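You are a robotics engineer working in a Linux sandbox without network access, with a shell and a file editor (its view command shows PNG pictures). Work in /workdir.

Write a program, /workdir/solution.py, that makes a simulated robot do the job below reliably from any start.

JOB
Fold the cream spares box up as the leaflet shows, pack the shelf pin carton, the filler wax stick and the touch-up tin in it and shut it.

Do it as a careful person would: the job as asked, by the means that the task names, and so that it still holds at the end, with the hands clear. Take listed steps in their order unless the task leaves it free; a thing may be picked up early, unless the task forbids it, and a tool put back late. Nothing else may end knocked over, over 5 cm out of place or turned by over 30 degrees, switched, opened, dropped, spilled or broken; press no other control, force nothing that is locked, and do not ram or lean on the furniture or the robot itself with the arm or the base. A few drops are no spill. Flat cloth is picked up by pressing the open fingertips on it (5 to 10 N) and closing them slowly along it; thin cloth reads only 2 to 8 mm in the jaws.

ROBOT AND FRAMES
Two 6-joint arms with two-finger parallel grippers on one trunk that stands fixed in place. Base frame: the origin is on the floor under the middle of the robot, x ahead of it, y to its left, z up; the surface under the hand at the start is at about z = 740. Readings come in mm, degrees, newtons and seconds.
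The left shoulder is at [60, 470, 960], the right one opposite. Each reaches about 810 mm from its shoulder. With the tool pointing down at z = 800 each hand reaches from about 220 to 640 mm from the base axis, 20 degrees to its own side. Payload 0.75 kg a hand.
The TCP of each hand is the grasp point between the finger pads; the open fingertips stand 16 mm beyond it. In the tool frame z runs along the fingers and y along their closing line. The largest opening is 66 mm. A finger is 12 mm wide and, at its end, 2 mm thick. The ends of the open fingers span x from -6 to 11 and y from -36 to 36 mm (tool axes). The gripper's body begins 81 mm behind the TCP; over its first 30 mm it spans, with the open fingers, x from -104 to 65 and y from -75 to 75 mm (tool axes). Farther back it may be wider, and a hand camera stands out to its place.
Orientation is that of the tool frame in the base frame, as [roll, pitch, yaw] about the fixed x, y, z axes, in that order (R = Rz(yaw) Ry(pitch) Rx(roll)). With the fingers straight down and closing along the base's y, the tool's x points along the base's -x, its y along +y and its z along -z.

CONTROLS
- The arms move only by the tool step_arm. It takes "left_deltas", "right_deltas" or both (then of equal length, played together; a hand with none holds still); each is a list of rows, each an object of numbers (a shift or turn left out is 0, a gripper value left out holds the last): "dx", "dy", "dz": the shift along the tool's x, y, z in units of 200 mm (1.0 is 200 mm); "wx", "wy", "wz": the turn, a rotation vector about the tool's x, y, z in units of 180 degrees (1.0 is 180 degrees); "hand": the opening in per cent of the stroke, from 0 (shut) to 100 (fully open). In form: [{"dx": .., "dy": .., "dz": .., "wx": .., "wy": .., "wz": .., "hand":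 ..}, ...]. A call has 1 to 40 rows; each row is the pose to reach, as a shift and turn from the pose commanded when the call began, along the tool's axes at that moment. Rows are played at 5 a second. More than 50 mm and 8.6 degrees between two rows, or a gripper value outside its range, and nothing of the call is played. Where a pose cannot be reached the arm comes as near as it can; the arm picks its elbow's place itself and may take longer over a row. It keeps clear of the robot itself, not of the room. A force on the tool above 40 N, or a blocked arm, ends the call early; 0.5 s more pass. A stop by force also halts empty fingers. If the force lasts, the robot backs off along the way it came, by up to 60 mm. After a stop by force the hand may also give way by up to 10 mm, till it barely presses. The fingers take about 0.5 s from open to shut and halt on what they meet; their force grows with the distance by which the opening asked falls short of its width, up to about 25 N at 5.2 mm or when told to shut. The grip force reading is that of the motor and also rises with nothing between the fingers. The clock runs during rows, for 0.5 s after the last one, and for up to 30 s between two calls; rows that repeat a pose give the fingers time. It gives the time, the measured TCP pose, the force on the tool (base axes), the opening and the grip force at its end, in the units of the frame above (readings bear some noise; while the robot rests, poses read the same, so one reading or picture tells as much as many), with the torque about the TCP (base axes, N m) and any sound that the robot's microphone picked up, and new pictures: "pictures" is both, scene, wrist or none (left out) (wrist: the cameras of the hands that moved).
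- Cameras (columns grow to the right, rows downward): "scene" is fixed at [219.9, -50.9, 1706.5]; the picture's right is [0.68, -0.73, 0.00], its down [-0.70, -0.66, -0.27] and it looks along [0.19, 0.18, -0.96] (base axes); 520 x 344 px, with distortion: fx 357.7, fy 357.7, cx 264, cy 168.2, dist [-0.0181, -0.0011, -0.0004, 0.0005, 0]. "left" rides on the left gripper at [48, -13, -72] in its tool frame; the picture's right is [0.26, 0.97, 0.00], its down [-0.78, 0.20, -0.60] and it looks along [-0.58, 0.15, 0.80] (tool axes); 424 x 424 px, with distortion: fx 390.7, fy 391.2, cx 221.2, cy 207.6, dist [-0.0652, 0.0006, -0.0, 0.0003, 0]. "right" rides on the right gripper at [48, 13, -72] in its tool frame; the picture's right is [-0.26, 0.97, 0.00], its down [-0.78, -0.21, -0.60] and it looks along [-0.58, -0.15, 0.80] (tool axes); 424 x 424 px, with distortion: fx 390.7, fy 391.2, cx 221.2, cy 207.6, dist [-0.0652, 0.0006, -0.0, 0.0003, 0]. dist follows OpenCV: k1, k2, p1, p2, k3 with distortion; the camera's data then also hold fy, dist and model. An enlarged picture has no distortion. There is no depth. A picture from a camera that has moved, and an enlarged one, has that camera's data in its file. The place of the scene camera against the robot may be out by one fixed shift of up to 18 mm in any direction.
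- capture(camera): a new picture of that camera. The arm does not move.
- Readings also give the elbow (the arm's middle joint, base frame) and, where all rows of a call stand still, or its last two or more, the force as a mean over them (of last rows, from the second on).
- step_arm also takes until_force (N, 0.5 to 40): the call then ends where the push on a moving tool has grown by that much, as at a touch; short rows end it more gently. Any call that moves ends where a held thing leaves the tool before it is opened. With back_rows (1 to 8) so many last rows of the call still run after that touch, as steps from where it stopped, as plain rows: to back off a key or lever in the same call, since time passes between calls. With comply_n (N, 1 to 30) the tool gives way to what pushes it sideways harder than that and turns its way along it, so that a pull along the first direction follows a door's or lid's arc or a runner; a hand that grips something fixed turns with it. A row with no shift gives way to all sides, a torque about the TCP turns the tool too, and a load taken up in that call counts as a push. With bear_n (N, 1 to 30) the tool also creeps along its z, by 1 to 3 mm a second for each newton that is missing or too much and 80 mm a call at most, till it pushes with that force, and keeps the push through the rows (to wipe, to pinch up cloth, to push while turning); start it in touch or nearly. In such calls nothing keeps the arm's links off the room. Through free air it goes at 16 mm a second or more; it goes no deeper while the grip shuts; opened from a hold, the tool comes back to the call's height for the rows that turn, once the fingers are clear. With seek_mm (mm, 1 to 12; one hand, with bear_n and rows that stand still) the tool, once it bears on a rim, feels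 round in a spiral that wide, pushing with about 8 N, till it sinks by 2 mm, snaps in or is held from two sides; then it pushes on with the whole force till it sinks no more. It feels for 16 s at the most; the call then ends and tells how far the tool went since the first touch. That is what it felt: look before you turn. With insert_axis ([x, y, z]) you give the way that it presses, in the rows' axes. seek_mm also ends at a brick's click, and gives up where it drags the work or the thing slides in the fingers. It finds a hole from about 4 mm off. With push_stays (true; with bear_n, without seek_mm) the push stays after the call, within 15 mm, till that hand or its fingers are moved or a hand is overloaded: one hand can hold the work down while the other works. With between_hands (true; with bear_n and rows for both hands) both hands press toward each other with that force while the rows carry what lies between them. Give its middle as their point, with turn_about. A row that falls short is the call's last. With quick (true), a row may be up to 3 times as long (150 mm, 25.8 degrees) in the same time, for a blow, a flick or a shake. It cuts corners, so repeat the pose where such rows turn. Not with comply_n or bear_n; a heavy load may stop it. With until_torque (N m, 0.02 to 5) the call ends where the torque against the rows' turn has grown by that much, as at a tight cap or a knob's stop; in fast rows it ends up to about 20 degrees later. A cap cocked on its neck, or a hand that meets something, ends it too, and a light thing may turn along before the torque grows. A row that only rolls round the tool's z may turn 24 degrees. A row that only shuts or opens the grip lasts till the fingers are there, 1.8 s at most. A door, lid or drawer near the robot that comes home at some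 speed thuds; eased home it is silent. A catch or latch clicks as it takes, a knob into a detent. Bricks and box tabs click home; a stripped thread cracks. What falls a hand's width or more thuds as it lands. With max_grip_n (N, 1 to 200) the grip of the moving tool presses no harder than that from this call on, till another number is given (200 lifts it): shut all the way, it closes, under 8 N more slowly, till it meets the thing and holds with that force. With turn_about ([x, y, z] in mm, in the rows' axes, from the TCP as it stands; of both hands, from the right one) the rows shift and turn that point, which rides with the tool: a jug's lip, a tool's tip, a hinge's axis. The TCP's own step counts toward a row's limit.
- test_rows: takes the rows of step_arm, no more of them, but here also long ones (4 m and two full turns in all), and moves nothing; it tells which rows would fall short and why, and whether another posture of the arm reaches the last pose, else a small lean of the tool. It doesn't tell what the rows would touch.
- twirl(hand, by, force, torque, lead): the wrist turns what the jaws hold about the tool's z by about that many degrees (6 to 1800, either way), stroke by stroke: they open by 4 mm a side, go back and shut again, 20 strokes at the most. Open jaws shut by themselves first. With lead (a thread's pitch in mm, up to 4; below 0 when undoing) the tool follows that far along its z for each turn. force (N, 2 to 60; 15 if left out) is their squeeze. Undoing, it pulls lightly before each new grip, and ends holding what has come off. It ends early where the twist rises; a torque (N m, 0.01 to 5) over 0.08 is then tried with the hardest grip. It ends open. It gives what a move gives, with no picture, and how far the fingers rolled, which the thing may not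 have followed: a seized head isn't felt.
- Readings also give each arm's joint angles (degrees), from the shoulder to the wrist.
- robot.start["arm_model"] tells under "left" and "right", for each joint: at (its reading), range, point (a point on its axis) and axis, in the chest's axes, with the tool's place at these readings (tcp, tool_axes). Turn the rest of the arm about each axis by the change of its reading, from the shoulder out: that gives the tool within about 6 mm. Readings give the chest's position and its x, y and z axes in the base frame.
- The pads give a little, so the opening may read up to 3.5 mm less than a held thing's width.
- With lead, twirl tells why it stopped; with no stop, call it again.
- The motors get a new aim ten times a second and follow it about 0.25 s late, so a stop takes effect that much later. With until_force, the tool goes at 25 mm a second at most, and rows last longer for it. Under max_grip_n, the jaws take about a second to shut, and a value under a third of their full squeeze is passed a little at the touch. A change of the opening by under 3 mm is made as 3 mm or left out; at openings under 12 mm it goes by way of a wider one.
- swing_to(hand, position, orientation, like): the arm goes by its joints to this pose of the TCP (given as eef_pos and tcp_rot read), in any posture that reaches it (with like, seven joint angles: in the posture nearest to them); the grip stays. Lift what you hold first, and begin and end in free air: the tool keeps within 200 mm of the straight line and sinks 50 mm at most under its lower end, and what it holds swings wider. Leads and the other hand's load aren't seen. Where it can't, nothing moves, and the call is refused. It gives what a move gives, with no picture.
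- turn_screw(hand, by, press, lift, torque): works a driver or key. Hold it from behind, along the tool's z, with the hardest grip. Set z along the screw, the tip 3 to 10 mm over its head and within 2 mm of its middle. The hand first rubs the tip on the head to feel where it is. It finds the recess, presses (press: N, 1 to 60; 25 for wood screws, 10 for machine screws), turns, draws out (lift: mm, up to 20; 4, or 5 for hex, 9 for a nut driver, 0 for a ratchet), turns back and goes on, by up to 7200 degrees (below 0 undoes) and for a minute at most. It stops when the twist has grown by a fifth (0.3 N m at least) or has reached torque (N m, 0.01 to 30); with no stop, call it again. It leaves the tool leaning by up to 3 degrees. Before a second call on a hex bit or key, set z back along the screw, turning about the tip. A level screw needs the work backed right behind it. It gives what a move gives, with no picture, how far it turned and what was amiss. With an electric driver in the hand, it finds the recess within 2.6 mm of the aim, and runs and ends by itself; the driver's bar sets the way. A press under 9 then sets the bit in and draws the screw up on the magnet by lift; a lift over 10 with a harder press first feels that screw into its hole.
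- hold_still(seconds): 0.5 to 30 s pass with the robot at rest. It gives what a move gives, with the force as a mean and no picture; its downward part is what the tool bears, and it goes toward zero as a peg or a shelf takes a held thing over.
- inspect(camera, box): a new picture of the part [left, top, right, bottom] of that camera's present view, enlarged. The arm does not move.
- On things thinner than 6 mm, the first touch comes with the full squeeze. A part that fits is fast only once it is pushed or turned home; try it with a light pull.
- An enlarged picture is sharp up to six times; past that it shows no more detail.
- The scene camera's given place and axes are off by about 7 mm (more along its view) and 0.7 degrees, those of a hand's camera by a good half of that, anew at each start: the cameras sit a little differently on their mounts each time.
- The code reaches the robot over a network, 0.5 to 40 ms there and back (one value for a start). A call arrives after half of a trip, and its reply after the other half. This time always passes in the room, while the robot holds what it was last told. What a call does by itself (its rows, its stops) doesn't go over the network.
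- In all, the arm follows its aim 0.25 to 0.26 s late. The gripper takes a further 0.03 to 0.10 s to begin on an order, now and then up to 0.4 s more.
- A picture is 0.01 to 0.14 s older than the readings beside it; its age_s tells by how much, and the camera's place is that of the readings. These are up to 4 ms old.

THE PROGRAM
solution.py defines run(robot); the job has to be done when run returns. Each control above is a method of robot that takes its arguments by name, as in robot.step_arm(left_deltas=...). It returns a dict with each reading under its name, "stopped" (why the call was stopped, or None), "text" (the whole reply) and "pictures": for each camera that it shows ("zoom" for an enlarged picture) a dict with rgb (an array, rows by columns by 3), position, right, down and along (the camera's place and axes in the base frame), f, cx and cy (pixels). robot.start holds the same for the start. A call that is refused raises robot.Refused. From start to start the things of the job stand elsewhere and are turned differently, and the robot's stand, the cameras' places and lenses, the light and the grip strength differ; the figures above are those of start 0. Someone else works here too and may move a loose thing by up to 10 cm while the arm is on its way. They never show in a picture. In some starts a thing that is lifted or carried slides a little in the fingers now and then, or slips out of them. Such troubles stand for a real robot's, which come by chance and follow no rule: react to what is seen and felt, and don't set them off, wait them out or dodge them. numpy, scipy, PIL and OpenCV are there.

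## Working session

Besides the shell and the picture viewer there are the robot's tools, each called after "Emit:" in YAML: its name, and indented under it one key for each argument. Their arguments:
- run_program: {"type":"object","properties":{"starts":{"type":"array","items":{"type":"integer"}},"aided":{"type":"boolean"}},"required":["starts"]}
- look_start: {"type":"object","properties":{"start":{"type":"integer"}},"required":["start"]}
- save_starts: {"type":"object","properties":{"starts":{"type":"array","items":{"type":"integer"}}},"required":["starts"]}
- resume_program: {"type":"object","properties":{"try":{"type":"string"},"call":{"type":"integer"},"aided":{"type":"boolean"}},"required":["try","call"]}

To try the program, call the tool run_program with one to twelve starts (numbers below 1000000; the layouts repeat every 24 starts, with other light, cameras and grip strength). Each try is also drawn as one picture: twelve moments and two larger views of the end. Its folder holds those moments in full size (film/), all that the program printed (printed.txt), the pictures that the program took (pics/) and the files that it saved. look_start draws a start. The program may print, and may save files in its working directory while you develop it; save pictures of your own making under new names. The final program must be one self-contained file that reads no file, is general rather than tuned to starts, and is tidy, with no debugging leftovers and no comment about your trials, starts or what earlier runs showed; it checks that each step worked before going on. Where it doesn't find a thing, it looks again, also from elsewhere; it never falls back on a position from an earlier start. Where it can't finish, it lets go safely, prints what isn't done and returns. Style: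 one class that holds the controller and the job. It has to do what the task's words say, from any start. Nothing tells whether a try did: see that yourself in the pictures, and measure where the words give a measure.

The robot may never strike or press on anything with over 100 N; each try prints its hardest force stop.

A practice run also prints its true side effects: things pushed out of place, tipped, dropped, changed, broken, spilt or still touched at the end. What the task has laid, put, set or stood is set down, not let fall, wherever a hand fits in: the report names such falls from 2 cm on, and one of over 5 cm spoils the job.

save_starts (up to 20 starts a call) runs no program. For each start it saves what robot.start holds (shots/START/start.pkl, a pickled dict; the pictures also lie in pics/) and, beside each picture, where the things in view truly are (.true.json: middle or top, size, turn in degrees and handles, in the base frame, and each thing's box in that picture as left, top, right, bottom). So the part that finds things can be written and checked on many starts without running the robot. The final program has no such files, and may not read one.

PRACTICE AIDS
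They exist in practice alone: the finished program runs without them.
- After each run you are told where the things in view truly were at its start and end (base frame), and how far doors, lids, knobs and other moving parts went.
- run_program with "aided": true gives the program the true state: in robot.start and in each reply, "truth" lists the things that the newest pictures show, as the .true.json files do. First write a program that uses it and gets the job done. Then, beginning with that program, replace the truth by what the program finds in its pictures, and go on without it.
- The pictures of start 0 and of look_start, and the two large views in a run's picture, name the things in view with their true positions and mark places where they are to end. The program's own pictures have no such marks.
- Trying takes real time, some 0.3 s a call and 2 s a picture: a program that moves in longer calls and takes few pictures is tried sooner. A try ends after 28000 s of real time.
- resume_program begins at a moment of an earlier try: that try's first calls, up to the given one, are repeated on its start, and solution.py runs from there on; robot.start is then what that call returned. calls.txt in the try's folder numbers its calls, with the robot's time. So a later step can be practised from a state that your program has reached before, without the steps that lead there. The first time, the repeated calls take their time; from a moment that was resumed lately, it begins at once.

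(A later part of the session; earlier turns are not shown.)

Emit:
run_program:
  starts: [0]
  aided: true

```text
start 0: the program ran to its end; ended at 4 s after 9 calls; force stops 0; side effects: none; picture: runs/004_start0/film.png
truly, at the start (base frame, mm): cream spares box middle [347.0, 104.0, 741.0], turned -108.0 degrees; shelf pin carton middle [427.0, 427.0, 749.0], turned -161.0 degrees; cream spares box inside top [351.0, 103.0, 743.0], turned -108.0 degrees; filler wax stick middle [529.0, 356.0, 748.0], turned -90.0 degrees; touch-up tin middle [528.0, -197.0, 750.0], turned 102.0 degrees; cream spares box right outer wall middle [309.0, -14.0, 741.0], turned to -0.0 degrees (shut 90.0, open 0.0); cream spares box right wall top middle [299.0, -47.0, 741.0], turned to 0.0 degrees (shut 90.0, open 0.0); cream spares box right front ear middle [233.0, 21.0, 741.0], turned to -0.0 degrees (shut 90.0, open 0.0); cream spares box right inner wall middle [289.0, -78.0, 741.0], turned to 0.0 degrees (shut 90.0, open 0.0); cream spares box right back ear middle [392.0, -30.0, 741.0], turned to 0.0 degrees (shut 90.0, open 0.0); cream spares box front wall middle [267.0, 129.0, 741.0], turned to 0.0 degrees (shut 90.0, open 0.0); cream spares box back wall middle [428.0, 78.0, 741.0], turned to -0.0 degrees (shut 90.0, open 0.0); cream spares box left front ear middle [302.0, 237.0, 741.0], turned to -0.0 degrees (shut 90.0, open 0.0); cream spares box left inner wall middle [405.0, 286.0, 741.0], turned to 0.0 degrees (shut 90.0, open 0.0); cream spares box left wall top middle [395.0, 254.0, 741.0], turned to 0.0 degrees (shut 90.0, open 0.0); cream spares box right lid wing middle [475.0, -46.0, 741.0], turned to 0.0 degrees (shut 90.0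, open 0.0)
truly, at the end (base frame, mm): cream spares box middle [347.0, 104.0, 741.0], turned -108.0 degrees; shelf pin carton middle [427.0, 427.0, 749.0], turned -161.0 degrees; cream spares box inside top [351.0, 103.0, 743.0], turned -108.0 degrees; filler wax stick middle [529.0, 356.0, 748.0], turned -90.0 degrees; touch-up tin middle [528.0, -197.0, 750.0], turned 102.0 degrees; cream spares box left lid wing middle [538.0, 153.0, 741.0], turned to 0.0 degrees (shut 90.0, open 0.0); cream spares box left back ear middle [461.0, 187.0, 741.0], turned to 0.0 degrees (shut 90.0, open 0.0); cream spares box left wall top middle [395.0, 254.0, 741.0], turned to 0.0 degrees (shut 90.0, open 0.0); cream spares box left outer wall middle [384.0, 222.0, 741.0], turned to -0.0 degrees (shut 90.0, open 0.0); cream spares box left inner wall middle [405.0, 286.0, 741.0], turned to 0.0 degrees (shut 90.0, open 0.0); cream spares box lid middle [507.0, 53.0, 741.0], turned to -0.0 degrees (shut 90.0, open 0.0); cream spares box back wall middle [428.0, 78.0, 741.0], turned to -0.0 degrees (shut 90.0, open 0.0); cream spares box tuck flap middle [582.0, 29.0, 741.0], turned to -0.0 degrees (shut 90.0, open 0.0); leaflet middle [800.0, 123.0, 873.0], turned -84.0 degrees; cream spares box left front ear middle [302.0, 237.0, 741.0], turned to -0.0 degrees (shut 90.0, open 0.0); cream spares box right lid wing middle [475.0, -46.0, 741.0], turned to 0.0 degrees (shut 90.0, open 0.0)
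truly, parts that move: cream spares box right outer wall turns from 90 (shut) to 0 (open) degrees: -0 at the start, -0 to -0 on the way, -0 at the end; cream spares box right wall top turns from 90 (shut) to 0 (open) degrees: 0 at the start, 0 to 0 on the way, 0 at the end; cream spares box right front ear turns from 90 (shut) to 0 (open) degrees: -0 at the start, -0 to -0 on the way, -0 at the end; cream spares box right inner wall turns from 90 (shut) to 0 (open) degrees: 0 at the start, 0 to 0 on the way, 0 at the end; cream spares box right back ear turns from 90 (shut) to 0 (open) degrees: 0 at the start, 0 to 0 on the way, 0 at the end; cream spares box front wall turns from 90 (shut) to 0 (open) degrees: 0 at the start, 0 to 0 on the way, 0 at the end; cream spares box back wall turns from 90 (shut) to 0 (open) degrees: -0 at the start, -0 to -0 on the way, -0 at the end; cream spares box left front ear turns from 90 (shut) to 0 (open) degrees: -0 at the start, -0 to -0 on the way, -0 at the end
48.0], 'size': [72.0, 20.0, 17.0], 'yaw': -90.0, 'tilt': 0, 'foot_top_z': [740.0, 757.0]}, {'name': 'touch-up tin', 'centre': [528.0, -197.0, 750.0], 'size': [49.0, 49.0, 20.0], 'yaw': 102.0, 'tilt': 0, 'foot_top_z': [740.0, 759.0]}, {'name': 'cream spares box left lid wing', 'centre': [538.0, 153.0, 741.0], 'handles': [[555.0, 170.0, 741.0]], 'moves': 'turns', 'axis': [0.95, -0.3, 0.0], 'pivot': [530.0, 132.0, 741.0], 'now': 0.0, 'shut_open': [90.0, 0.0]}, {'name': 'cream spares box left back ear', 'centre': [461.0, 187.0, 741.0], 'handles': [[462.0, 206.0, 741.0]], 'moves': 'turns', 'axis': [0.95, -0.3, 0.0], 'pivot': [455.0, 164.0, 741.0], 'now': 0.0, 'shut_open': [90.0, 0.0]}, {'name': 'cream spares box left wall top', 'centre': [395.0, 254.0, 741.0], 'moves': 'turns',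 'axis': [0.95, -0.3, 0.0], 'pivot': [394.0, 251.0, 741.0], 'now': 0.0, 'shut_open': [90.0, 0.0]}, {'name': 'cream spares box left outer wall', 'centre': [384.0, 222.0, 741.0], 'moves': 'turns', 'axis': [0.95, -0.3, 0.0], 'pivot': [375.0, 193.0, 741.0], 'now': -0.0, 'shut_open': [90.0, 0.0]}, {'name': 'cream spares box left inner wall', 'centre': [405.0, 286.0, 741.0], 'handles': [[411.0, 307.0, 741.0]], 'moves': 'turns', 'axis': [0.95, -0.3, 0.0], 'pivot': [396.0, 258.0, 741.0], 'now': 0.0, 'shut_open': [90.0, 0.0]}, {'name': 'cream spares box lid', 'centre': [507.0, 53.0, 741.0], 'moves': 'turns', 'axis': [-0.3, -0.95, 0.0], 'pivot': [457.0, 69.0, 741.0], 'now': -0.0, 'shut_open': [90.0, 0.0]}, {'name': 'cream spares box back wall', 'centre': [428.0, 78.0, 741.0], 'moves': 'turns', 'axis': [-0.3, -0.95, 0.0], 'pivot': [398.0, 88.0, 741.0], 'now': -0.0, 'shut_open': [90.0, 0.0]}, {'name': 'cream spares box tuck flap', 'centre': [582.0, 29.0, 741.0], 'handles': [[600.0, 24.0, 741.0]], 'moves': 'turns', 'axis': [-0.3, -0.95, 0.0], 'pivot': [556.0, 38.0, 741.0], 'now': -0.0, 'shut_open': [90.0, 0.0]}, {'name': 'leaflet', 'centre': [800.0, 123.0, 873.0], 'size': [420.0, 193.0, 265.0], 'yaw': -84.0, 'tilt': 0, 'foot_top_z': [740.0, 1005.0]}, {'name': 'cream spares box left front ear', 'centre': [302.0, 237.0, 741.0], 'handles': [[311.0, 254.0, 741.0]], 'moves': 'turns', 'axis': [0.95, -0.3, 0.0], 'pivot': [293.0, 215.0, 741.0], 'now': -0.0, 'shut_open': [90.0, 0.0]}, {'name': 'cream spares box right lid wing', 'centre': [475.0, -46.0, 741.0], 'handles': [[479.0, -70.0, 741.0]], 'moves': 'turns', 'axis': [-0.95, 0.3, 0.0], 'pivot': [480.0, -24.0, 741.0], 'now': 0.0, 'shut_open': [90.0, 0.0]}]
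```

```bash
cd /workdir/runs/004_start0; ls -R . | head -60; cut -c1-500 printed.txt | grep -v -E "^(left_|right_|chest)" | head -60; cat calls.txt | cut -c1-300
```

```text
.:
calls.txt
film
film.png
pics
printed.txt
solution.py

./film:
00_0s.png
01_0s.png
02_0s.png
03_4s.png
04_4s.png
05_4s.png
06_4s.png
07_4s.png
08_4s.png
09_4s.png
10_4s.png
11_4s.png

./pics:
000_left.json
000_left.png
000_right.json
000_right.png
000_scene.json
000_scene.png
003_left.json
003_left.png
004_scene.json
004_scene.png
005_zoom.json
005_zoom.png
006_zoom.json
006_zoom.png
007_zoom.json
007_zoom.png
008_zoom.json
008_zoom.png
009_zoom.json
009_zoom.png
/workdir/runs/004_start0 3.13.15 (main, Aug  5 2026, 12:25:43) [GCC 15.3.0]
['stopped', 'text', 'clock', 'left_eef_pos', 'left_tcp_rot', 'left_force', 'left_wrist_torque', 'left_gripper_width', 'left_finger_force', 'left_joint angles', 'left_elbow', 'right_eef_pos', 'right_tcp_rot', 'right_force', 'right_wrist_torque', 'right_gripper_width', 'right_finger_force', 'right_joint angles', 'right_elbow', 'chest position', 'chest axes', 'truth', 'pictures', 'arm_model']
['Refused', 'start']
[350, -400, 1000] [180.   0. 180.]
clock: 1.8
[520, 200, 1050] [180.          21.80140949 180.        ]
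clock: 3.5
taken
taken
dict_keys(['stopped', 'text', 'taken', 'truth', 'pictures'])
1.91 times; it has an f, cx and cy of its own
{'position': array([ 447.1,  189.9, 1090.8]), 'right': array([-0.2384,  0.9684, -0.074 ]), 'down': array([0.5215, 0.1919, 0.8314]), 'along': array([ 0.8192,  0.1595, -0.5508]), 'f': 746.2, 'cx': 441.6, 'cy': 414.5, 'age_s': 0.048, 'rgb': (424, 424, 3)}
1.93 times; it has an f, cx and cy of its own
{'position': array([ 447.1,  189.9, 1090.8]), 'right': array([-0.2384,  0.9684, -0.074 ]), 'down': array([0.5214, 0.1918, 0.8314]), 'along': array([ 0.8193,  0.1596, -0.5507]), 'f': 752.1, 'cx': 18.1, 'cy': 415.1, 'age_s': 0.032, 'rgb': (424, 424, 3)}
1.91 times; it has an f, cx and cy of its own
{'position': array([ 447.1,  189.9, 1090.8]), 'right': array([-0.2384,  0.9684, -0.0739]), 'down': array([0.5214, 0.1918, 0.8314]), 'along': array([ 0.8193,  0.1596, -0.5507]), 'f': 744.6, 'cx': 441.5, 'cy': -8.0, 'age_s': 0.028, 'rgb': (424, 424, 3)}
1.92 times; it has an f, cx and cy of its own
{'position': array([ 447.1,  189.9, 1090.8]), 'right': array([-0.2384,  0.9684, -0.0739]), 'down': array([0.5214, 0.1918, 0.8314]), 'along': array([ 0.8193,  0.1596, -0.5507]), 'f': 750.4, 'cx': 18.1, 'cy': -8.5, 'age_s': 0.035, 'rgb': (424, 424, 3)}
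{'position': array([ 219.9,  -50.9, 1706.5]), 'right': array([ 0.6824, -0.731 ,  0.    ]), 'down': array([-0.7048, -0.6579, -0.2654]), 'along': array([ 0.194 ,  0.1811, -0.9641]), 'f': 727.4, 'cx': 227.3, 'cy': 128.7, 'age_s': 0.05, 'rgb': (347, 520, 3)}
[{'name': 'cream spares box', 'centre': [347.0, 104.0, 741.0], 'size': [186.0, 108.0, 3.0], 'yaw': -108.0, 'tilt': 0, 'foot_top_z': [740.0, 743.0]}, {'name': 'shelf pin carton', 'centre': [427.0, 427.0, 749.0], 'size': [62.0, 40.0, 18.0], 'yaw': -161.0, 'tilt': 0, 'foot_top_z': [740.0, 758.0]}, {'name': 'cream spares box inside', 'top': [351.0, 103.0, 743.0], 'size': [142.0, 81.0], 'yaw': -108.0}, {'name': 'filler wax stick', 'centre': [529.0, 356.0, 748.0], 'size': [72.0, 20.0, 17.0], 'yaw': -9
1 1.8 s swing_to
2 3.5 s swing_to
3 3.5 s capture
4 3.6 s capture
5 3.6 s inspect
6 3.7 s inspect
7 3.7 s inspect
8 3.7 s inspect
9 3.8 s inspect
```

View /workdir/runs/004_start0/film.png

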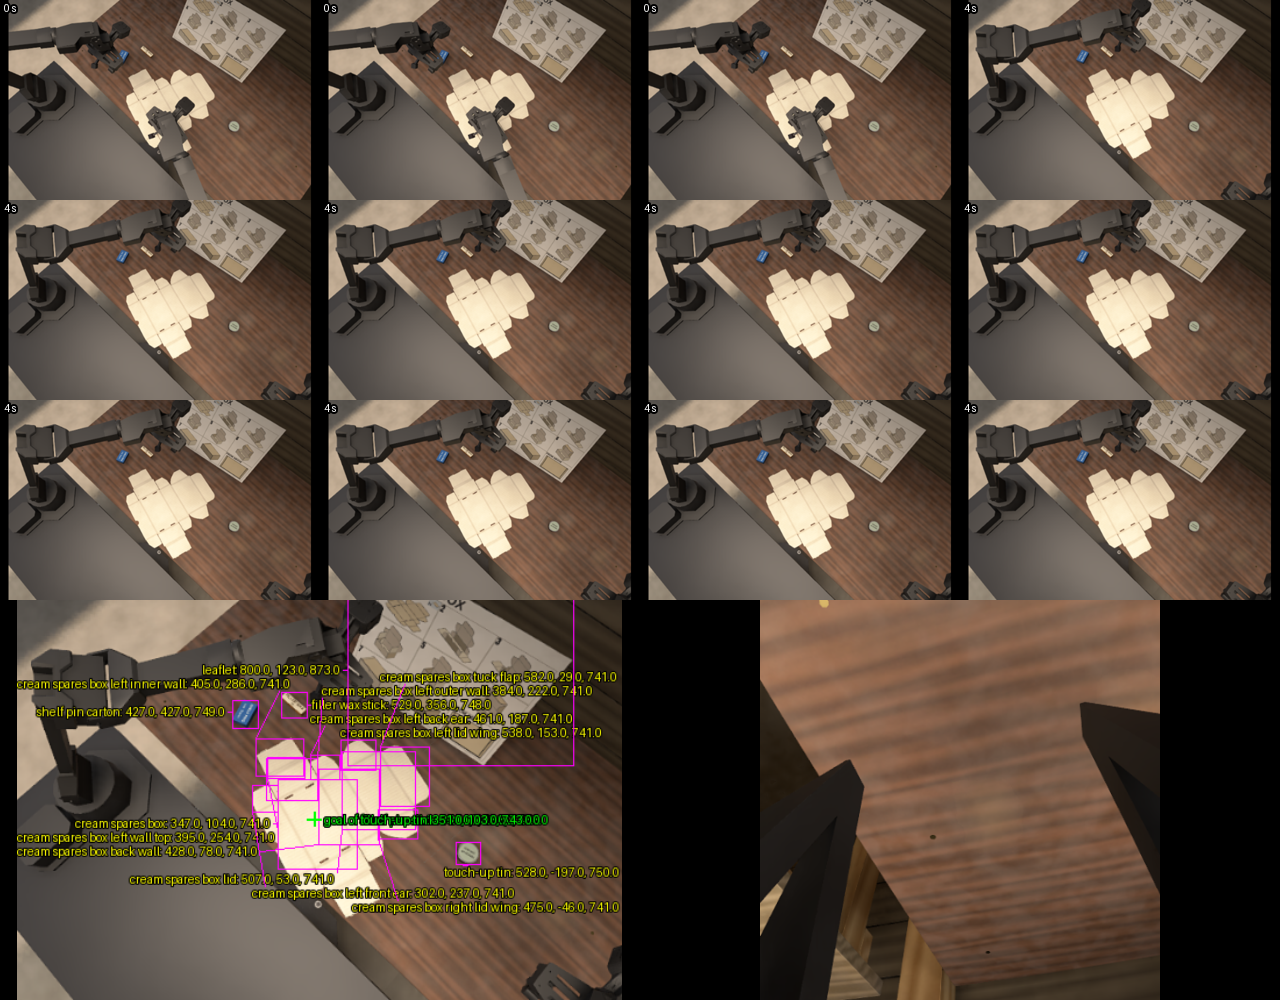

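```bash
cd /workdir/runs/004_start0; python3 -c "
from PIL import Image
W=Image.new('RGB',(848,848))
for i in range(4): W.paste(Image.open(f'pics/00{5+i}_zoom.png'),((i%2)*424,(i//2)*424))
W.rotate(180).resize((1400,1400),Image.LANCZOS).save('/workdir/tmp/a.png')
"; grep -E "^(left_|right_|clock)" printed.txt | head -40
```

```text
clock: 1.8
left_eef_pos: [312.7, 314.5, 1001.6]
left_tcp_rot: [179.3, -0.8, 179.8]
left_force: [1.9, -0.7, 1.1]
left_wrist_torque: [0.0, 0.09, -0.05]
left_gripper_width: 65.9
left_finger_force: 0.1
left_joint angles: [31.7, -9.8, 0.0, 112.2, -0.2, 78.7, 31.5]
left_elbow: [67.0, 465.8, 1266.0]
right_eef_pos: [349.8, -398.7, 994.0]
right_tcp_rot: [-179.7, -1.2, -179.9]
right_force: [5.5, 2.1, 1.2]
right_wrist_torque: [0.0, 0.07, -0.07]
right_gripper_width: 65.9
right_finger_force: 0.1
right_joint angles: [13.8, -9.1, 0.0, 113.0, 0.0, 77.4, 13.7]
right_elbow: [71.1, -466.9, 1265.9]
clock: 3.5
left_eef_pos: [518.4, 203.0, 1039.1]
left_tcp_rot: [179.1, 20.2, 179.5]
left_force: [-7.5, 5.2, -3.4]
left_wrist_torque: [-0.05, -0.01, -0.11]
left_gripper_width: 65.9
left_finger_force: 0.1
left_joint angles: [34.7, 23.5, 0.0, 63.7, -12.3, 76.8, 35.5]
left_elbow: [202.9, 370.9, 1212.1]
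right_eef_pos: [349.5, -398.8, 993.8]
right_tcp_rot: [-179.7, -1.2, -179.9]
right_force: [5.8, 1.2, 0.6]
right_wrist_torque: [-0.04, 0.1, -0.07]
right_gripper_width: 65.9
right_finger_force: 0.1
right_joint angles: [13.8, -9.1, 0.0, 113.1, 0.0, 77.3, 13.7]
right_elbow: [71.1, -466.9, 1265.9]
```

View /workdir/tmp/a.png

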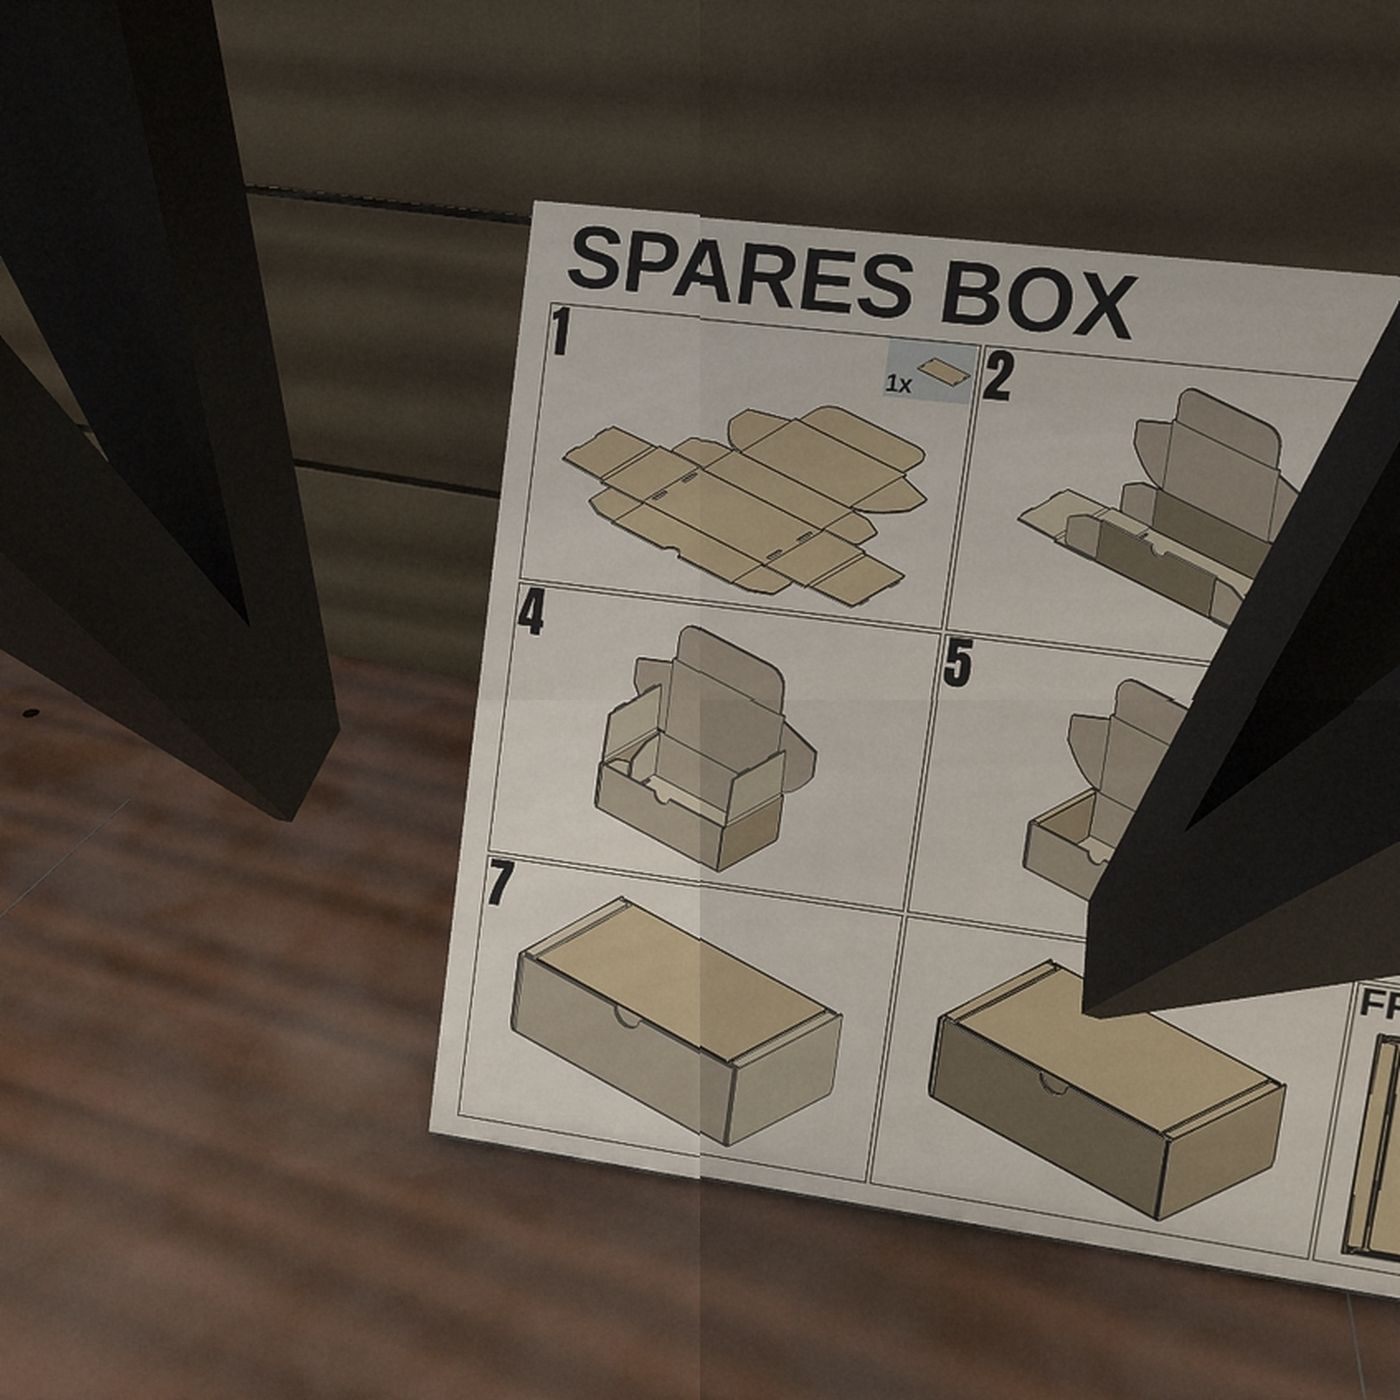

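```bash
cd /workdir; mkdir -p dev; cat > dev/lib.py <<'E'
import numpy as np, pickle, time
from scipy.spatial.transform import Rotation as Rot
A=lambda *a: np.array(a,float)
def rpy(R): return Rot.from_matrix(R).as_euler('xyz',degrees=True)
def unit(v): v=np.asarray(v,float); return v/np.linalg.norm(v)
def frame(z,x):
    z=unit(z); x=np.array(x,float); x=unit(x-z*(x@z))
    return np.c_[x,np.cross(z,x),z]
def pose(p,R=np.eye(3)):
    T=np.eye(4); T[:3,:3]=R; T[:3,3]=p; return T
def rot(axis,deg): return Rot.from_rotvec(unit(axis)*np.radians(deg)).as_matrix()
def rv(R): return Rot.from_matrix(R).as_rotvec(degrees=True)
inv=np.linalg.inv
def mix(A_,B,s):
    return pose(A_[:3,3]*(1-s)+B[:3,3]*s, A_[:3,:3]@Rot.from_rotvec(s*Rot.from_matrix(A_[:3,:3].T@B[:3,:3]).as_rotvec()).as_matrix())
PIV={'back wall':(0,54),'front wall':(0,-54),'left back ear':(-89.9,85.3),'left front ear':(-89.9,-85.3),'right back ear':(89.9,85.3),'right front ear':(89.9,-85.3),
 'left inner wall':(-161.15,0),'right inner wall':(161.15,0),'left wall top':(-154.25,0),'right wall top':(154.25,0),'left outer wall':(-93.3,0),'right outer wall':(93.3,0),
 'lid':(0,115),'tuck flap':(0,219.4),'left lid wing':(-82,165.8),'right lid wing':(82,165.8)}
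def true_box(truth,flat=True):
    a=[];b=[]
    for t in truth:
        n=t['name'].replace('cream spares box','').strip()
        if n=='' : a.append((0,0)); b.append(t['centre'][:2]); z=t['foot_top_z'][0]; yaw=t['yaw']
        elif n in PIV and (flat or n in('back wall','front wall','left outer wall','right outer wall')): a.append(PIV[n]); b.append(t['pivot'][:2])
    a=np.array(a,float);b=np.array(b,float); a0=a-a.mean(0); b0=b-b.mean(0)
    th=np.degrees(np.arctan2((a0[:,0]*b0[:,1]-a0[:,1]*b0[:,0]).sum(),(a0*b0).sum())) if len(a)>2 else yaw
    R=rot([0,0,1],th); p=b.mean(0)-R[:2,:2]@a.mean(0)
    return pose([p[0],p[1],740],R)
class Dev:
    def __init__(s,robot):
        s.r=robot; s.last=robot.start; s.f=open('log.txt','w'); s.n=0; s.rec=[]
        s.cmd={h:s.meas(h) for h in('left','right')} if 'left_eef_pos' in robot.start else {}
        s.B=np.eye(4); s.t0=time.time()
    def log(s,*a):
        np.set_printoptions(precision=1,suppress=True,linewidth=200)
        print(*a,file=s.f,flush=True)
    def call(s,name,**k):
        r=getattr(s.r,name)(**k); s.n+=1
        if 'left_eef_pos' in r: s.last=r
        if r.get('stopped'): s.log('STOPPED',r['stopped'])
        ex=[l for l in r['text'].split('\n') if not l.startswith(('left_','right_','chest','clock','taken')) and 'times; it has' not in l]
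        if ex: s.log('  text:',ex)
        return r
    def meas(s,h): return pose(s.last[h+'_eef_pos'],Rot.from_euler('xyz',s.last[h+'_tcp_rot'],degrees=True).as_matrix())
    def swing(s,h,T,like=None):
        k={} if like is None else {'like':[float(x) for x in like]}
        try: s.call('swing_to',hand=h,position=[float(x) for x in T[:3,3]],orientation=[float(x) for x in rpy(T[:3,:3])],**k); s.cmd[h]=T.copy(); s.note(); return True
        except s.r.Refused as e: s.log('refused',e); return False
    def note(s,**k):
        s.rec.append(dict(n=s.n,cmd={h:T.copy() for h,T in s.cmd.items()},read={a:b for a,b in s.last.items() if a not in('pictures','text','truth','arm_model')},**k))
    def play(s,paths,grip={},**kw):
        n=max(len(p) for p in paths.values())
        paths={h:list(p)+[p[-1]]*(n-len(p)) for h,p in paths.items()}
        for i in range(0,n,40):
            k={}
            for h,p in paths.items():
                rows=[]
                for T in p[i:i+40]:
                    D=inv(s.cmd[h])@T; d=D[:3,3]/200; w=rv(D[:3,:3])/180
                    row=dict(zip(('dx','dy','dz','wx','wy','wz'),map(float,[*d,*w])))
                    if h in grip: row['hand']=float(np.clip(grip[h]/66*100,0,100))
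                    rows.append(row)
                k[h+'_deltas']=rows
            r=s.call('step_arm',**k,**kw)
            for h,p in paths.items(): s.cmd[h]=p[i:i+40][-1].copy() if not r['stopped'] else s.meas(h)
            s.note()
            if r['stopped']: break
        return r
    def line(s,h,Ts,mm=30,deg=7,start=None):
        out=[]; a=s.cmd[h] if start is None else start
        for b in Ts:
            n=int(np.ceil(max(np.linalg.norm(b[:3,3]-a[:3,3])/mm,np.linalg.norm(rv(a[:3,:3].T@b[:3,:3]))/deg,1e-6)))
            out+=[mix(a,b,(i+1)/n) for i in range(n)]; a=b
        return out
    def go(s,h,*Ts,mm=30,deg=7,grip=None,**kw):
        return s.play({h:s.line(h,Ts,mm,deg)},{} if grip is None else {h:grip},**kw)
    def pic(s,cam,box=None):
        r=s.call('capture',camera=cam) if box is None else s.call('inspect',camera=cam,box=[int(b) for b in box])
        p=list(r['pictures'].values())[0]; s.truth=r.get('truth')
        s.note(cam=cam,pic=p,truth=s.truth,box=box)
        return p
    def angles(s,truth=None):
        return {''.join(w[0] for w in t['name'].split()[3:]):t['now'] for t in (truth or s.truth) if 'now' in t}
    def done(s):
        pickle.dump(s.rec,open('rec.pkl','wb')); s.log('real time',time.time()-s.t0)
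E
cat > solution.py <<'E'
import sys; sys.path.insert(0,'/workdir/dev')
from lib import *
def run(robot):
    d=Dev(robot); B=true_box(robot.start['truth']); d.log(B)
    # right hand hangs, left hand looks at it
    d.swing('right',pose([400,-120,900],frame([0,0,-1],[-1,0,0])))
    d.swing('left',pose([400,130,960],frame([0.15,-0.8,-0.58],[0,0,-1])))
    d.pic('left')
    d.go('right',pose([400,-120,900],frame([0,0,-1],[0,1,0])))
    d.pic('left')
    d.go('right',d.cmd['right'],grip=0)
    d.pic('left')
    d.go('right',pose([400,-20,1000],frame([0,0,-1],[0,1,0])))
    d.pic('left')
    d.go('right',d.cmd['right'],grip=20)
    d.pic('left')
    d.go('right',pose([400,-20,1000],frame([0,0,-1],[-1,0,0])))
    d.pic('left')
    d.go('right',pose([350,-350,1000],frame([0,0,-1],[-1,0,0])),grip=66)
    d.swing('left',pose([520,60,1050],frame([0.4,-0.1,-1],[-1,0,0])))
    d.pic('left'); d.pic('left',[60,60,360,360])
    d.go('left',B@pose([-250,0,100],frame([0.4,0,-1],[-1,0,0])),B@pose([-250,0,40],frame([0.4,0,-1],[-1,0,0])))
    d.pic('left'); d.pic('left',[112,80,312,280])
    d.go('left',B@pose([-250,0,100],frame([0.4,0,-1],[-1,0,0])),B@pose([-170,90,100],frame([0.4,0,-1],[-1,0,0])),B@pose([-170,90,40],frame([0.4,0,-1],[-1,0,0])))
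    d.pic('left'); d.pic('left',[112,80,312,280])
    d.done()
E
cat > dev/mont.py <<'E'
import sys,glob
from PIL import Image,ImageDraw
# mont.py run cols scale [ids...]  -> tmp/a.png
run=sorted(glob.glob(f'/workdir/runs/{sys.argv[1]}*'))[-1]; cols=int(sys.argv[2]); sc=float(sys.argv[3])
fs=sorted(f for f in glob.glob(run+'/pics/*.png') if '/000_' not in f)
if len(sys.argv)>4:
    sel=[]
    for a in sys.argv[4:]:
        if ':' in a: sel+=fs[slice(*[int(x) if x else None for x in a.split(':')])]
        else: sel+=[f for f in fs if f.split('/')[-1].startswith(a.zfill(3)+'_')]
    fs=sel
ims=[Image.open(f).convert('RGB') for f in fs]
w=int(max(i.width for i in ims)*sc); h=int(max(i.height for i in ims)*sc)
W=Image.new('RGB',(w*cols,h*((len(ims)+cols-1)//cols)))
for k,(f,i) in enumerate(zip(fs,ims)):
    if i.width==i.height: i=i.rotate(180)
    i=i.point(lambda v:int(255*(v/255)**0.75))
    i=i.resize((int(i.width*sc),int(i.height*sc)),Image.LANCZOS); ImageDraw.Draw(i).text((3,3),f.split('/')[-1][:-4],fill=(0,255,0))
    W.paste(i,((k%cols)*w,(k//cols)*h))
W.save('/workdir/tmp/a.png'); print(run,len(ims),W.size)
E
```

```text
(no output)
```

Emit:
run_program:
  starts: [18]
  aided: true

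```text
start 18: the program ran to its end; ended at 22 s after 23 calls; force stops 0; side effects: none; picture: runs/005_start18/film.png
truly, at the start (base frame, mm): cream spares box middle [371.0, -6.0, 741.0], turned -90.0 degrees; shelf pin carton middle [312.0, 276.0, 749.0], turned -107.0 degrees; cream spares box inside top [375.0, -6.0, 743.0], turned -90.0 degrees; filler wax stick middle [486.0, 245.0, 748.0], turned 90.0 degrees; touch-up tin middle [296.0, -285.0, 750.0], turned 113.0 degrees; cream spares box left front ear middle [288.0, 108.0, 741.0], turned to -0.0 degrees (shut 90.0, open 0.0); cream spares box left wall top middle [371.0, 152.0, 741.0], turned to 0.0 degrees (shut 90.0, open 0.0); cream spares box left outer wall middle [371.0, 118.0, 741.0], turned to -0.0 degrees (shut 90.0, open 0.0); cream spares box left inner wall middle [371.0, 185.0, 741.0], turned to 0.0 degrees (shut 90.0, open 0.0); cream spares box left back ear middle [454.0, 107.0, 741.0], turned to 0.0 degrees (shut 90.0, open 0.0); cream spares box front wall middle [286.0, -6.0, 741.0], turned to 0.0 degrees (shut 90.0, open 0.0); cream spares box right front ear middle [287.0, -119.0, 741.0], turned to -0.0 degrees (shut 90.0, open 0.0); cream spares box right outer wall middle [370.0, -130.0, 741.0], turned to -0.0 degrees (shut 90.0, open 0.0); cream spares box back wall middle [455.0, -6.0, 741.0], turned to -0.0 degrees (shut 90.0, open 0.0); cream spares box right wall top middle [370.0, -164.0, 741.0], turned to 0.0 degrees (shut 90.0, open 0.0); cream spares box left lid wing middle [539.0, 98.0, 741.0], turned to 0.0 degrees (shut 90.0, open 0.0)
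truly, at the end (base frame, mm): cream spares box middle [371.0, -6.0, 741.0], turned -90.0 degrees; shelf pin carton middle [312.0, 276.0, 749.0], turned -107.0 degrees; cream spares box inside top [375.0, -6.0, 743.0], turned -90.0 degrees; filler wax stick middle [486.0, 245.0, 748.0], turned 90.0 degrees; touch-up tin middle [296.0, -285.0, 750.0], turned 113.0 degrees; cream spares box left back ear middle [454.0, 107.0, 741.0], turned to 0.0 degrees (shut 90.0, open 0.0); cream spares box left wall top middle [371.0, 152.0, 741.0], turned to 0.0 degrees (shut 90.0, open 0.0); cream spares box left inner wall middle [371.0, 185.0, 741.0], turned to 0.0 degrees (shut 90.0, open 0.0); cream spares box left outer wall middle [371.0, 118.0, 741.0], turned to -0.0 degrees (shut 90.0, open 0.0); cream spares box left lid wing middle [539.0, 98.0, 741.0], turned to 0.0 degrees (shut 90.0, open 0.0); cream spares box back wall middle [455.0, -6.0, 741.0], turned to -0.0 degrees (shut 90.0, open 0.0); cream spares box left front ear middle [288.0, 108.0, 741.0], turned to -0.0 degrees (shut 90.0, open 0.0); cream spares box lid middle [538.0, -7.0, 741.0], turned to -0.0 degrees (shut 90.0, open 0.0); cream spares box tuck flap middle [617.0, -7.0, 741.0], turned to -0.0 degrees (shut 90.0, open 0.0); cream spares box front wall middle [286.0, -6.0, 741.0], turned to 0.0 degrees (shut 90.0, open 0.0); cream spares box right back ear middle [453.0, -120.0, 741.0], turned to 0.0 degrees (shut 90.0, open 0.0)
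truly, parts that move: cream spares box left front ear turns from 90 (shut) to 0 (open) degrees: -0 at the start, -0 to -0 on the way, -0 at the end; cream spares box left wall top turns from 90 (shut) to 0 (open) degrees: 0 at the start, 0 to 0 on the way, 0 at the end; cream spares box left outer wall turns from 90 (shut) to 0 (open) degrees: -0 at the start, -0 to -0 on the way, -0 at the end; cream spares box left inner wall turns from 90 (shut) to 0 (open) degrees: 0 at the start, 0 to 0 on the way, 0 at the end; cream spares box left back ear turns from 90 (shut) to 0 (open) degrees: 0 at the start, 0 to 0 on the way, 0 at the end; cream spares box front wall turns from 90 (shut) to 0 (open) degrees: 0 at the start, 0 to 0 on the way, 0 at the end; cream spares box right front ear turns from 90 (shut) to 0 (open) degrees: -0 at the start, -0 to -0 on the way, -0 at the end; cream spares box right outer wall turns from 90 (shut) to 0 (open) degrees: -0 at the start, -0 to -0 on the way, -0 at the end
```

```bash
cd /workdir; cat runs/005*/log.txt; python3 dev/mont.py 005 4 1
```

```text
[[ -0.    1.    0.  370.7]
 [ -1.   -0.    0.   -6.1]
 [  0.    0.    1.  740. ]
 [  0.    0.    0.    1. ]]
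  text: ["right joints allow a turn about the tool's z of: [40.0, -310.0]"]
  text: ["right joints allow a turn about the tool's z of: [40.0, -310.0]"]
  text: ['right hand out of reach, approached as far as the arm can: row 5 (row 5: the arm is stretched; short by 10.0 mm and 0.0 degrees)', "right joints allow a turn about the tool's z of: [30.0, -310.0]"]
  text: ["right joints allow a turn about the tool's z of: [30.0, -310.0]"]
  text: ["right joints allow a turn about the tool's z of: [120.0, -220.0]"]
  text: ["right joints allow a turn about the tool's z of: [150.0, -190.0]"]
refused it found no way there; nothing moved
  text: ["left joints allow a turn about the tool's z of: [70.0, -270.0]"]
  text: ["left joints allow a turn about the tool's z of: [90.0, -250.0]"]
real time 21.253265142440796
/workdir/runs/005_start18 12 (1696, 1272)
```

View /workdir/tmp/a.png

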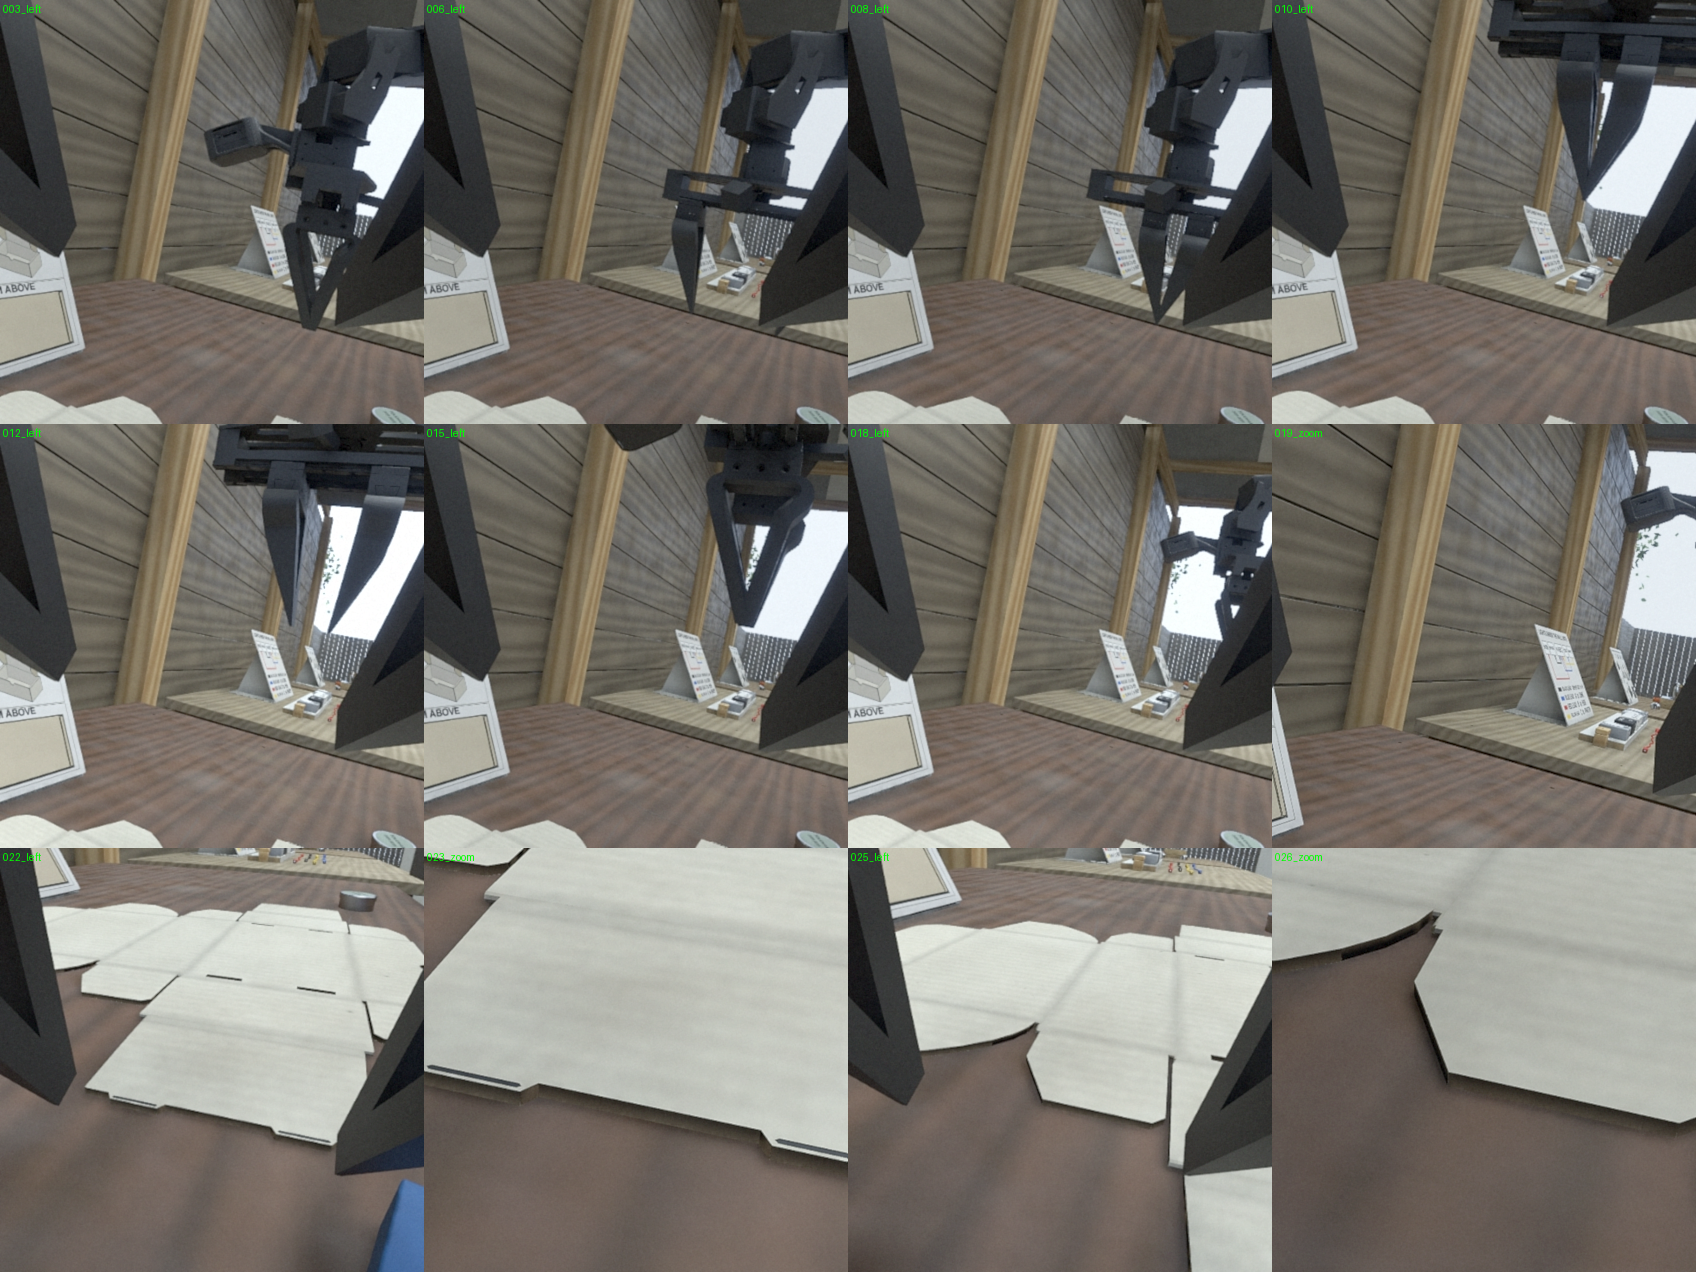

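```bash
cd /workdir; cat >> dev/lib.py <<'E'
SGN={'left':-1,'right':1}
def Rx(a): c,s=np.cos(a),np.sin(a); return np.array([[1,0,0],[0,c,-s],[0,s,c]])
def Ry(a): c,s=np.cos(a),np.sin(a); return np.array([[c,0,s],[0,1,0],[-s,0,c]])
def Rz(a): c,s=np.cos(a),np.sin(a); return np.array([[c,-s,0],[s,c,0],[0,0,1]])
TOOL=np.array([[0,0,1],[0,1,0],[-1,0,0.]])
LO=A(-175,-104,2,-175,-105,-175); HI=A(175,70,178,175,126,175)
def q6(q): return np.array(q,float)[[0,1,3,4,5,6]] if len(q)==7 else np.array(q,float)
def fk(h,q,full=False):
    g=SGN[h]; q=np.radians(q6(q))*[g,1,1,g,1,g]
    s=A(60,-470*g,960); R1=Rz(q[0]); R2=R1@Ry(q[1]); e=s+R2@A(59.55,0,300); R3=R2@Ry(q[2]-np.pi/2); w=e+R3@A(300,0,0)
    R4=R3@Rx(q[3]); R5=R4@Ry(q[4]); R6=R5@Rx(q[5]); T=pose(w+R6@A(199.7,0,0),R6@TOOL)
    if not full: return T
    return T,np.array([s,s,e,w,w,w]),np.array([g*R1[:,2],R1[:,1],R1[:,1],g*R3[:,0],R4[:,1],g*R5[:,0]])
def ik(h,T,flip=False):
    g=SGN[h]; w=T[:3,3]-199.7*T[:3,2]-A(60,-470*g,960); r=np.hypot(*w[:2]); D=np.hypot(r,w[2]); L=np.hypot(59.55,300); off=np.arctan2(59.55,300)
    q1=np.arctan2(w[1],w[0]); bend=np.arccos(np.clip((D*D-L*L-9e4)/(600*L),-1,1))
    q2=np.arctan2(r,w[2])-np.arctan2(300*np.sin(bend),L+300*np.cos(bend))-off; q3=bend+off
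    M=(Rz(q1)@Ry(q2+q3-np.pi/2)).T@T[:3,:3]@TOOL.T
    f=-1 if flip else 1
    q5=f*np.arccos(np.clip(M[0,0],-1,1)); q4=np.arctan2(f*M[1,0],-f*M[2,0]); q7=np.arctan2(f*M[0,1],f*M[0,2])
    return np.degrees([g*q1,q2,q3,g*q4,q5,g*q7]),D
def reachable(h,T,dmax=595):
    q,D=ik(h,T); return D<dmax and (q>LO+3).all() and (q<HI-3).all()
CAMT={'left':pose([48,-13,-72],frame([-0.58,0.15,0.80],[0.26,0.97,0])),'right':pose([48,13,-72],frame([-0.58,-0.15,0.80],[-0.26,0.97,0]))}
def campose(p): return pose(p['position'],frame(p['along'],p['right']))
def project(p,C,X):
    Y=(np.asarray(X,float)-C[:3,3])@C[:3,:3]; x=Y[...,0]/Y[...,2]; y=Y[...,1]/Y[...,2]
    if 'dist' in p:
        k1,k2,p1,p2,k3=p['dist']; r=np.minimum(x*x+y*y,1.5); k=1+k1*r+k2*r*r
        x,y=x*k+2*p1*x*y+p2*(r+2*x*x),y*k+p1*(r+2*y*y)+2*p2*x*y
    return np.stack([p['f']*x+p['cx'],p.get('fy',p['f'])*y+p['cy']],-1)
E
cat > solution.py <<'E'
import sys; sys.path.insert(0,'/workdir/dev')
from lib import *
def run(robot):
    d=Dev(robot); B=true_box(robot.start['truth']); d.log(B)
    park={'left':pose([330,430,1000],frame([0,0,-1],[-1,0,0])),'right':pose([330,-430,1000],frame([0,0,-1],[-1,0,0]))}
    for h in park: d.swing(h,park[h])
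    p=d.pic('scene')
    for c,w in [((0,80),380),((-140,0),150),((140,0),150),((0,-50),170),((-80,160),150),((80,160),150),((0,220),150)]:
        uv=project(p,campose(p),(B@A(c[0],c[1],0,1))[:3]); s=w*p['f']/1000
        d.pic('scene',np.clip([uv[0]-s,uv[1]-s*.66,uv[0]+s,uv[1]+s*.66],0,[520,344,520,344]))
    rng=np.random.default_rng(1)
    for h in park:
        g=SGN[h]; n=0
        while n<26:
            az=np.radians(rng.uniform(-20,150))*g; tilt=rng.uniform(-30,25); side=rng.uniform(-35,35)
            R=rot([0,0,1],np.degrees(az))@rot([1,0,0],side)@rot([0,1,0],-tilt)@frame([0,0,-1],[-1,0,0])
            C=pose([0,0,0],R)@CAMT[h]; tgt=(B@A(rng.uniform(-60,60)+g*50,rng.uniform(-40,140),0,1))[:3]
            dist=rng.uniform(200,380); T=pose(tgt-dist*C[:3,2]-C[:3,3],R)
            if not reachable(h,T,585) or T[2,3]<800 or T[0,3]<230 or T[0,3]>580 or ik(h,T)[0][4]<20: continue
            path=d.line(h,[T],45,8)
            if not all(reachable(h,P,598) and ik(h,P)[0][4]>15 for P in path): continue
            d.play({h:path+[T]}); d.pic(h); n+=1
        d.swing(h,park[h])
    d.done()
E
python3 -c "
import sys; sys.path.insert(0,'dev')
from lib import *
rec=pickle.load(open('runs/005_start18/rec.pkl','rb'))
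np.set_printoptions(precision=2,suppress=True)
for r in rec[::4]:
  for h in SGN:
    q=r['read'][h+'_joint angles']; T=fk(h,q); M=pose(r['read'][h+'_eef_pos'],Rot.from_euler('xyz',r['read'][h+'_tcp_rot'],degrees=True).as_matrix())
    print(h,T[:3,3]-M[:3,3],rv(T[:3,:3].T@M[:3,:3]),q6(q)-ik(h,r['cmd'][h])[0], M[:3,3]-r['cmd'][h][:3,3])
"
```

```text
left [ 0.02  0.   -0.04] [-0.02 -0.08  0.01] [-0.01  0.01 -0.01  0.01  0.11 -0.01] [-0.2  0.3  0. ]
right [ 0.47 -0.19  0.37] [ 0.03 -0.02  0.03] [ 0.17  0.44 -0.02 -0.1   0.28  0.37] [-2.2  0.  -4. ]
left [ 0.24 -0.07  0.44] [ 0.01  0.02 -0.08] [ 0.14  1.48 -0.11 -0.69  0.14  0.46] [ -1.7  -0.3 -12.9]
right [-0.32 -0.19 -0.1 ] [-0.04  0.02  0.07] [ 0.17  0.64  0.48  0.1  -0.02 -0.43] [-3.1 -0.8 -7.7]
left [ 0.24 -0.07  0.44] [ 0.01  0.02 -0.08] [ 0.14  1.48 -0.11 -0.69  0.14  0.46] [ -1.7  -0.3 -12.9]
right [ 0.08  0.27 -0.28] [ 0.01 -0.07  0.11] [-0.53 -0.35  3.77  0.   -2.13 -0.53] [  0.9  -7.5 -17.4]
left [ 0.24 -0.07  0.44] [ 0.01  0.02 -0.08] [ 0.14  1.48 -0.11 -0.69  0.14  0.46] [ -1.7  -0.3 -12.9]
right [-0.4   0.18  0.24] [ 0.   -0.1   0.06] [-0.53 -1.55  5.97  0.2  -3.03 -0.23] [  0.1  -8.  -17. ]
left [ 0.32 -0.    0.05] [ 0.02 -0.   -0.01] [ 0.22 -0.19  0.31 -0.36  0.25  0.27] [-3.72  0.07 -0.1 ]
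right [-0.56  0.17 -0.33] [-0.02 -0.14  0.17] [-0.88  0.88  1.73  0.1  -1.2  -1.08] [ -1.   -5.6 -13.2]
left [0.14 0.15 0.56] [-0.03  0.   -0.08] [-0.34  0.37  0.39 -0.45  0.66  0.34] [-3.66  5.46 -6.1 ]
right [-0.56  0.17 -0.33] [-0.02 -0.14  0.17] [-0.88  0.88  1.73  0.1  -1.2  -1.08] [ -1.   -5.6 -13.2]
```

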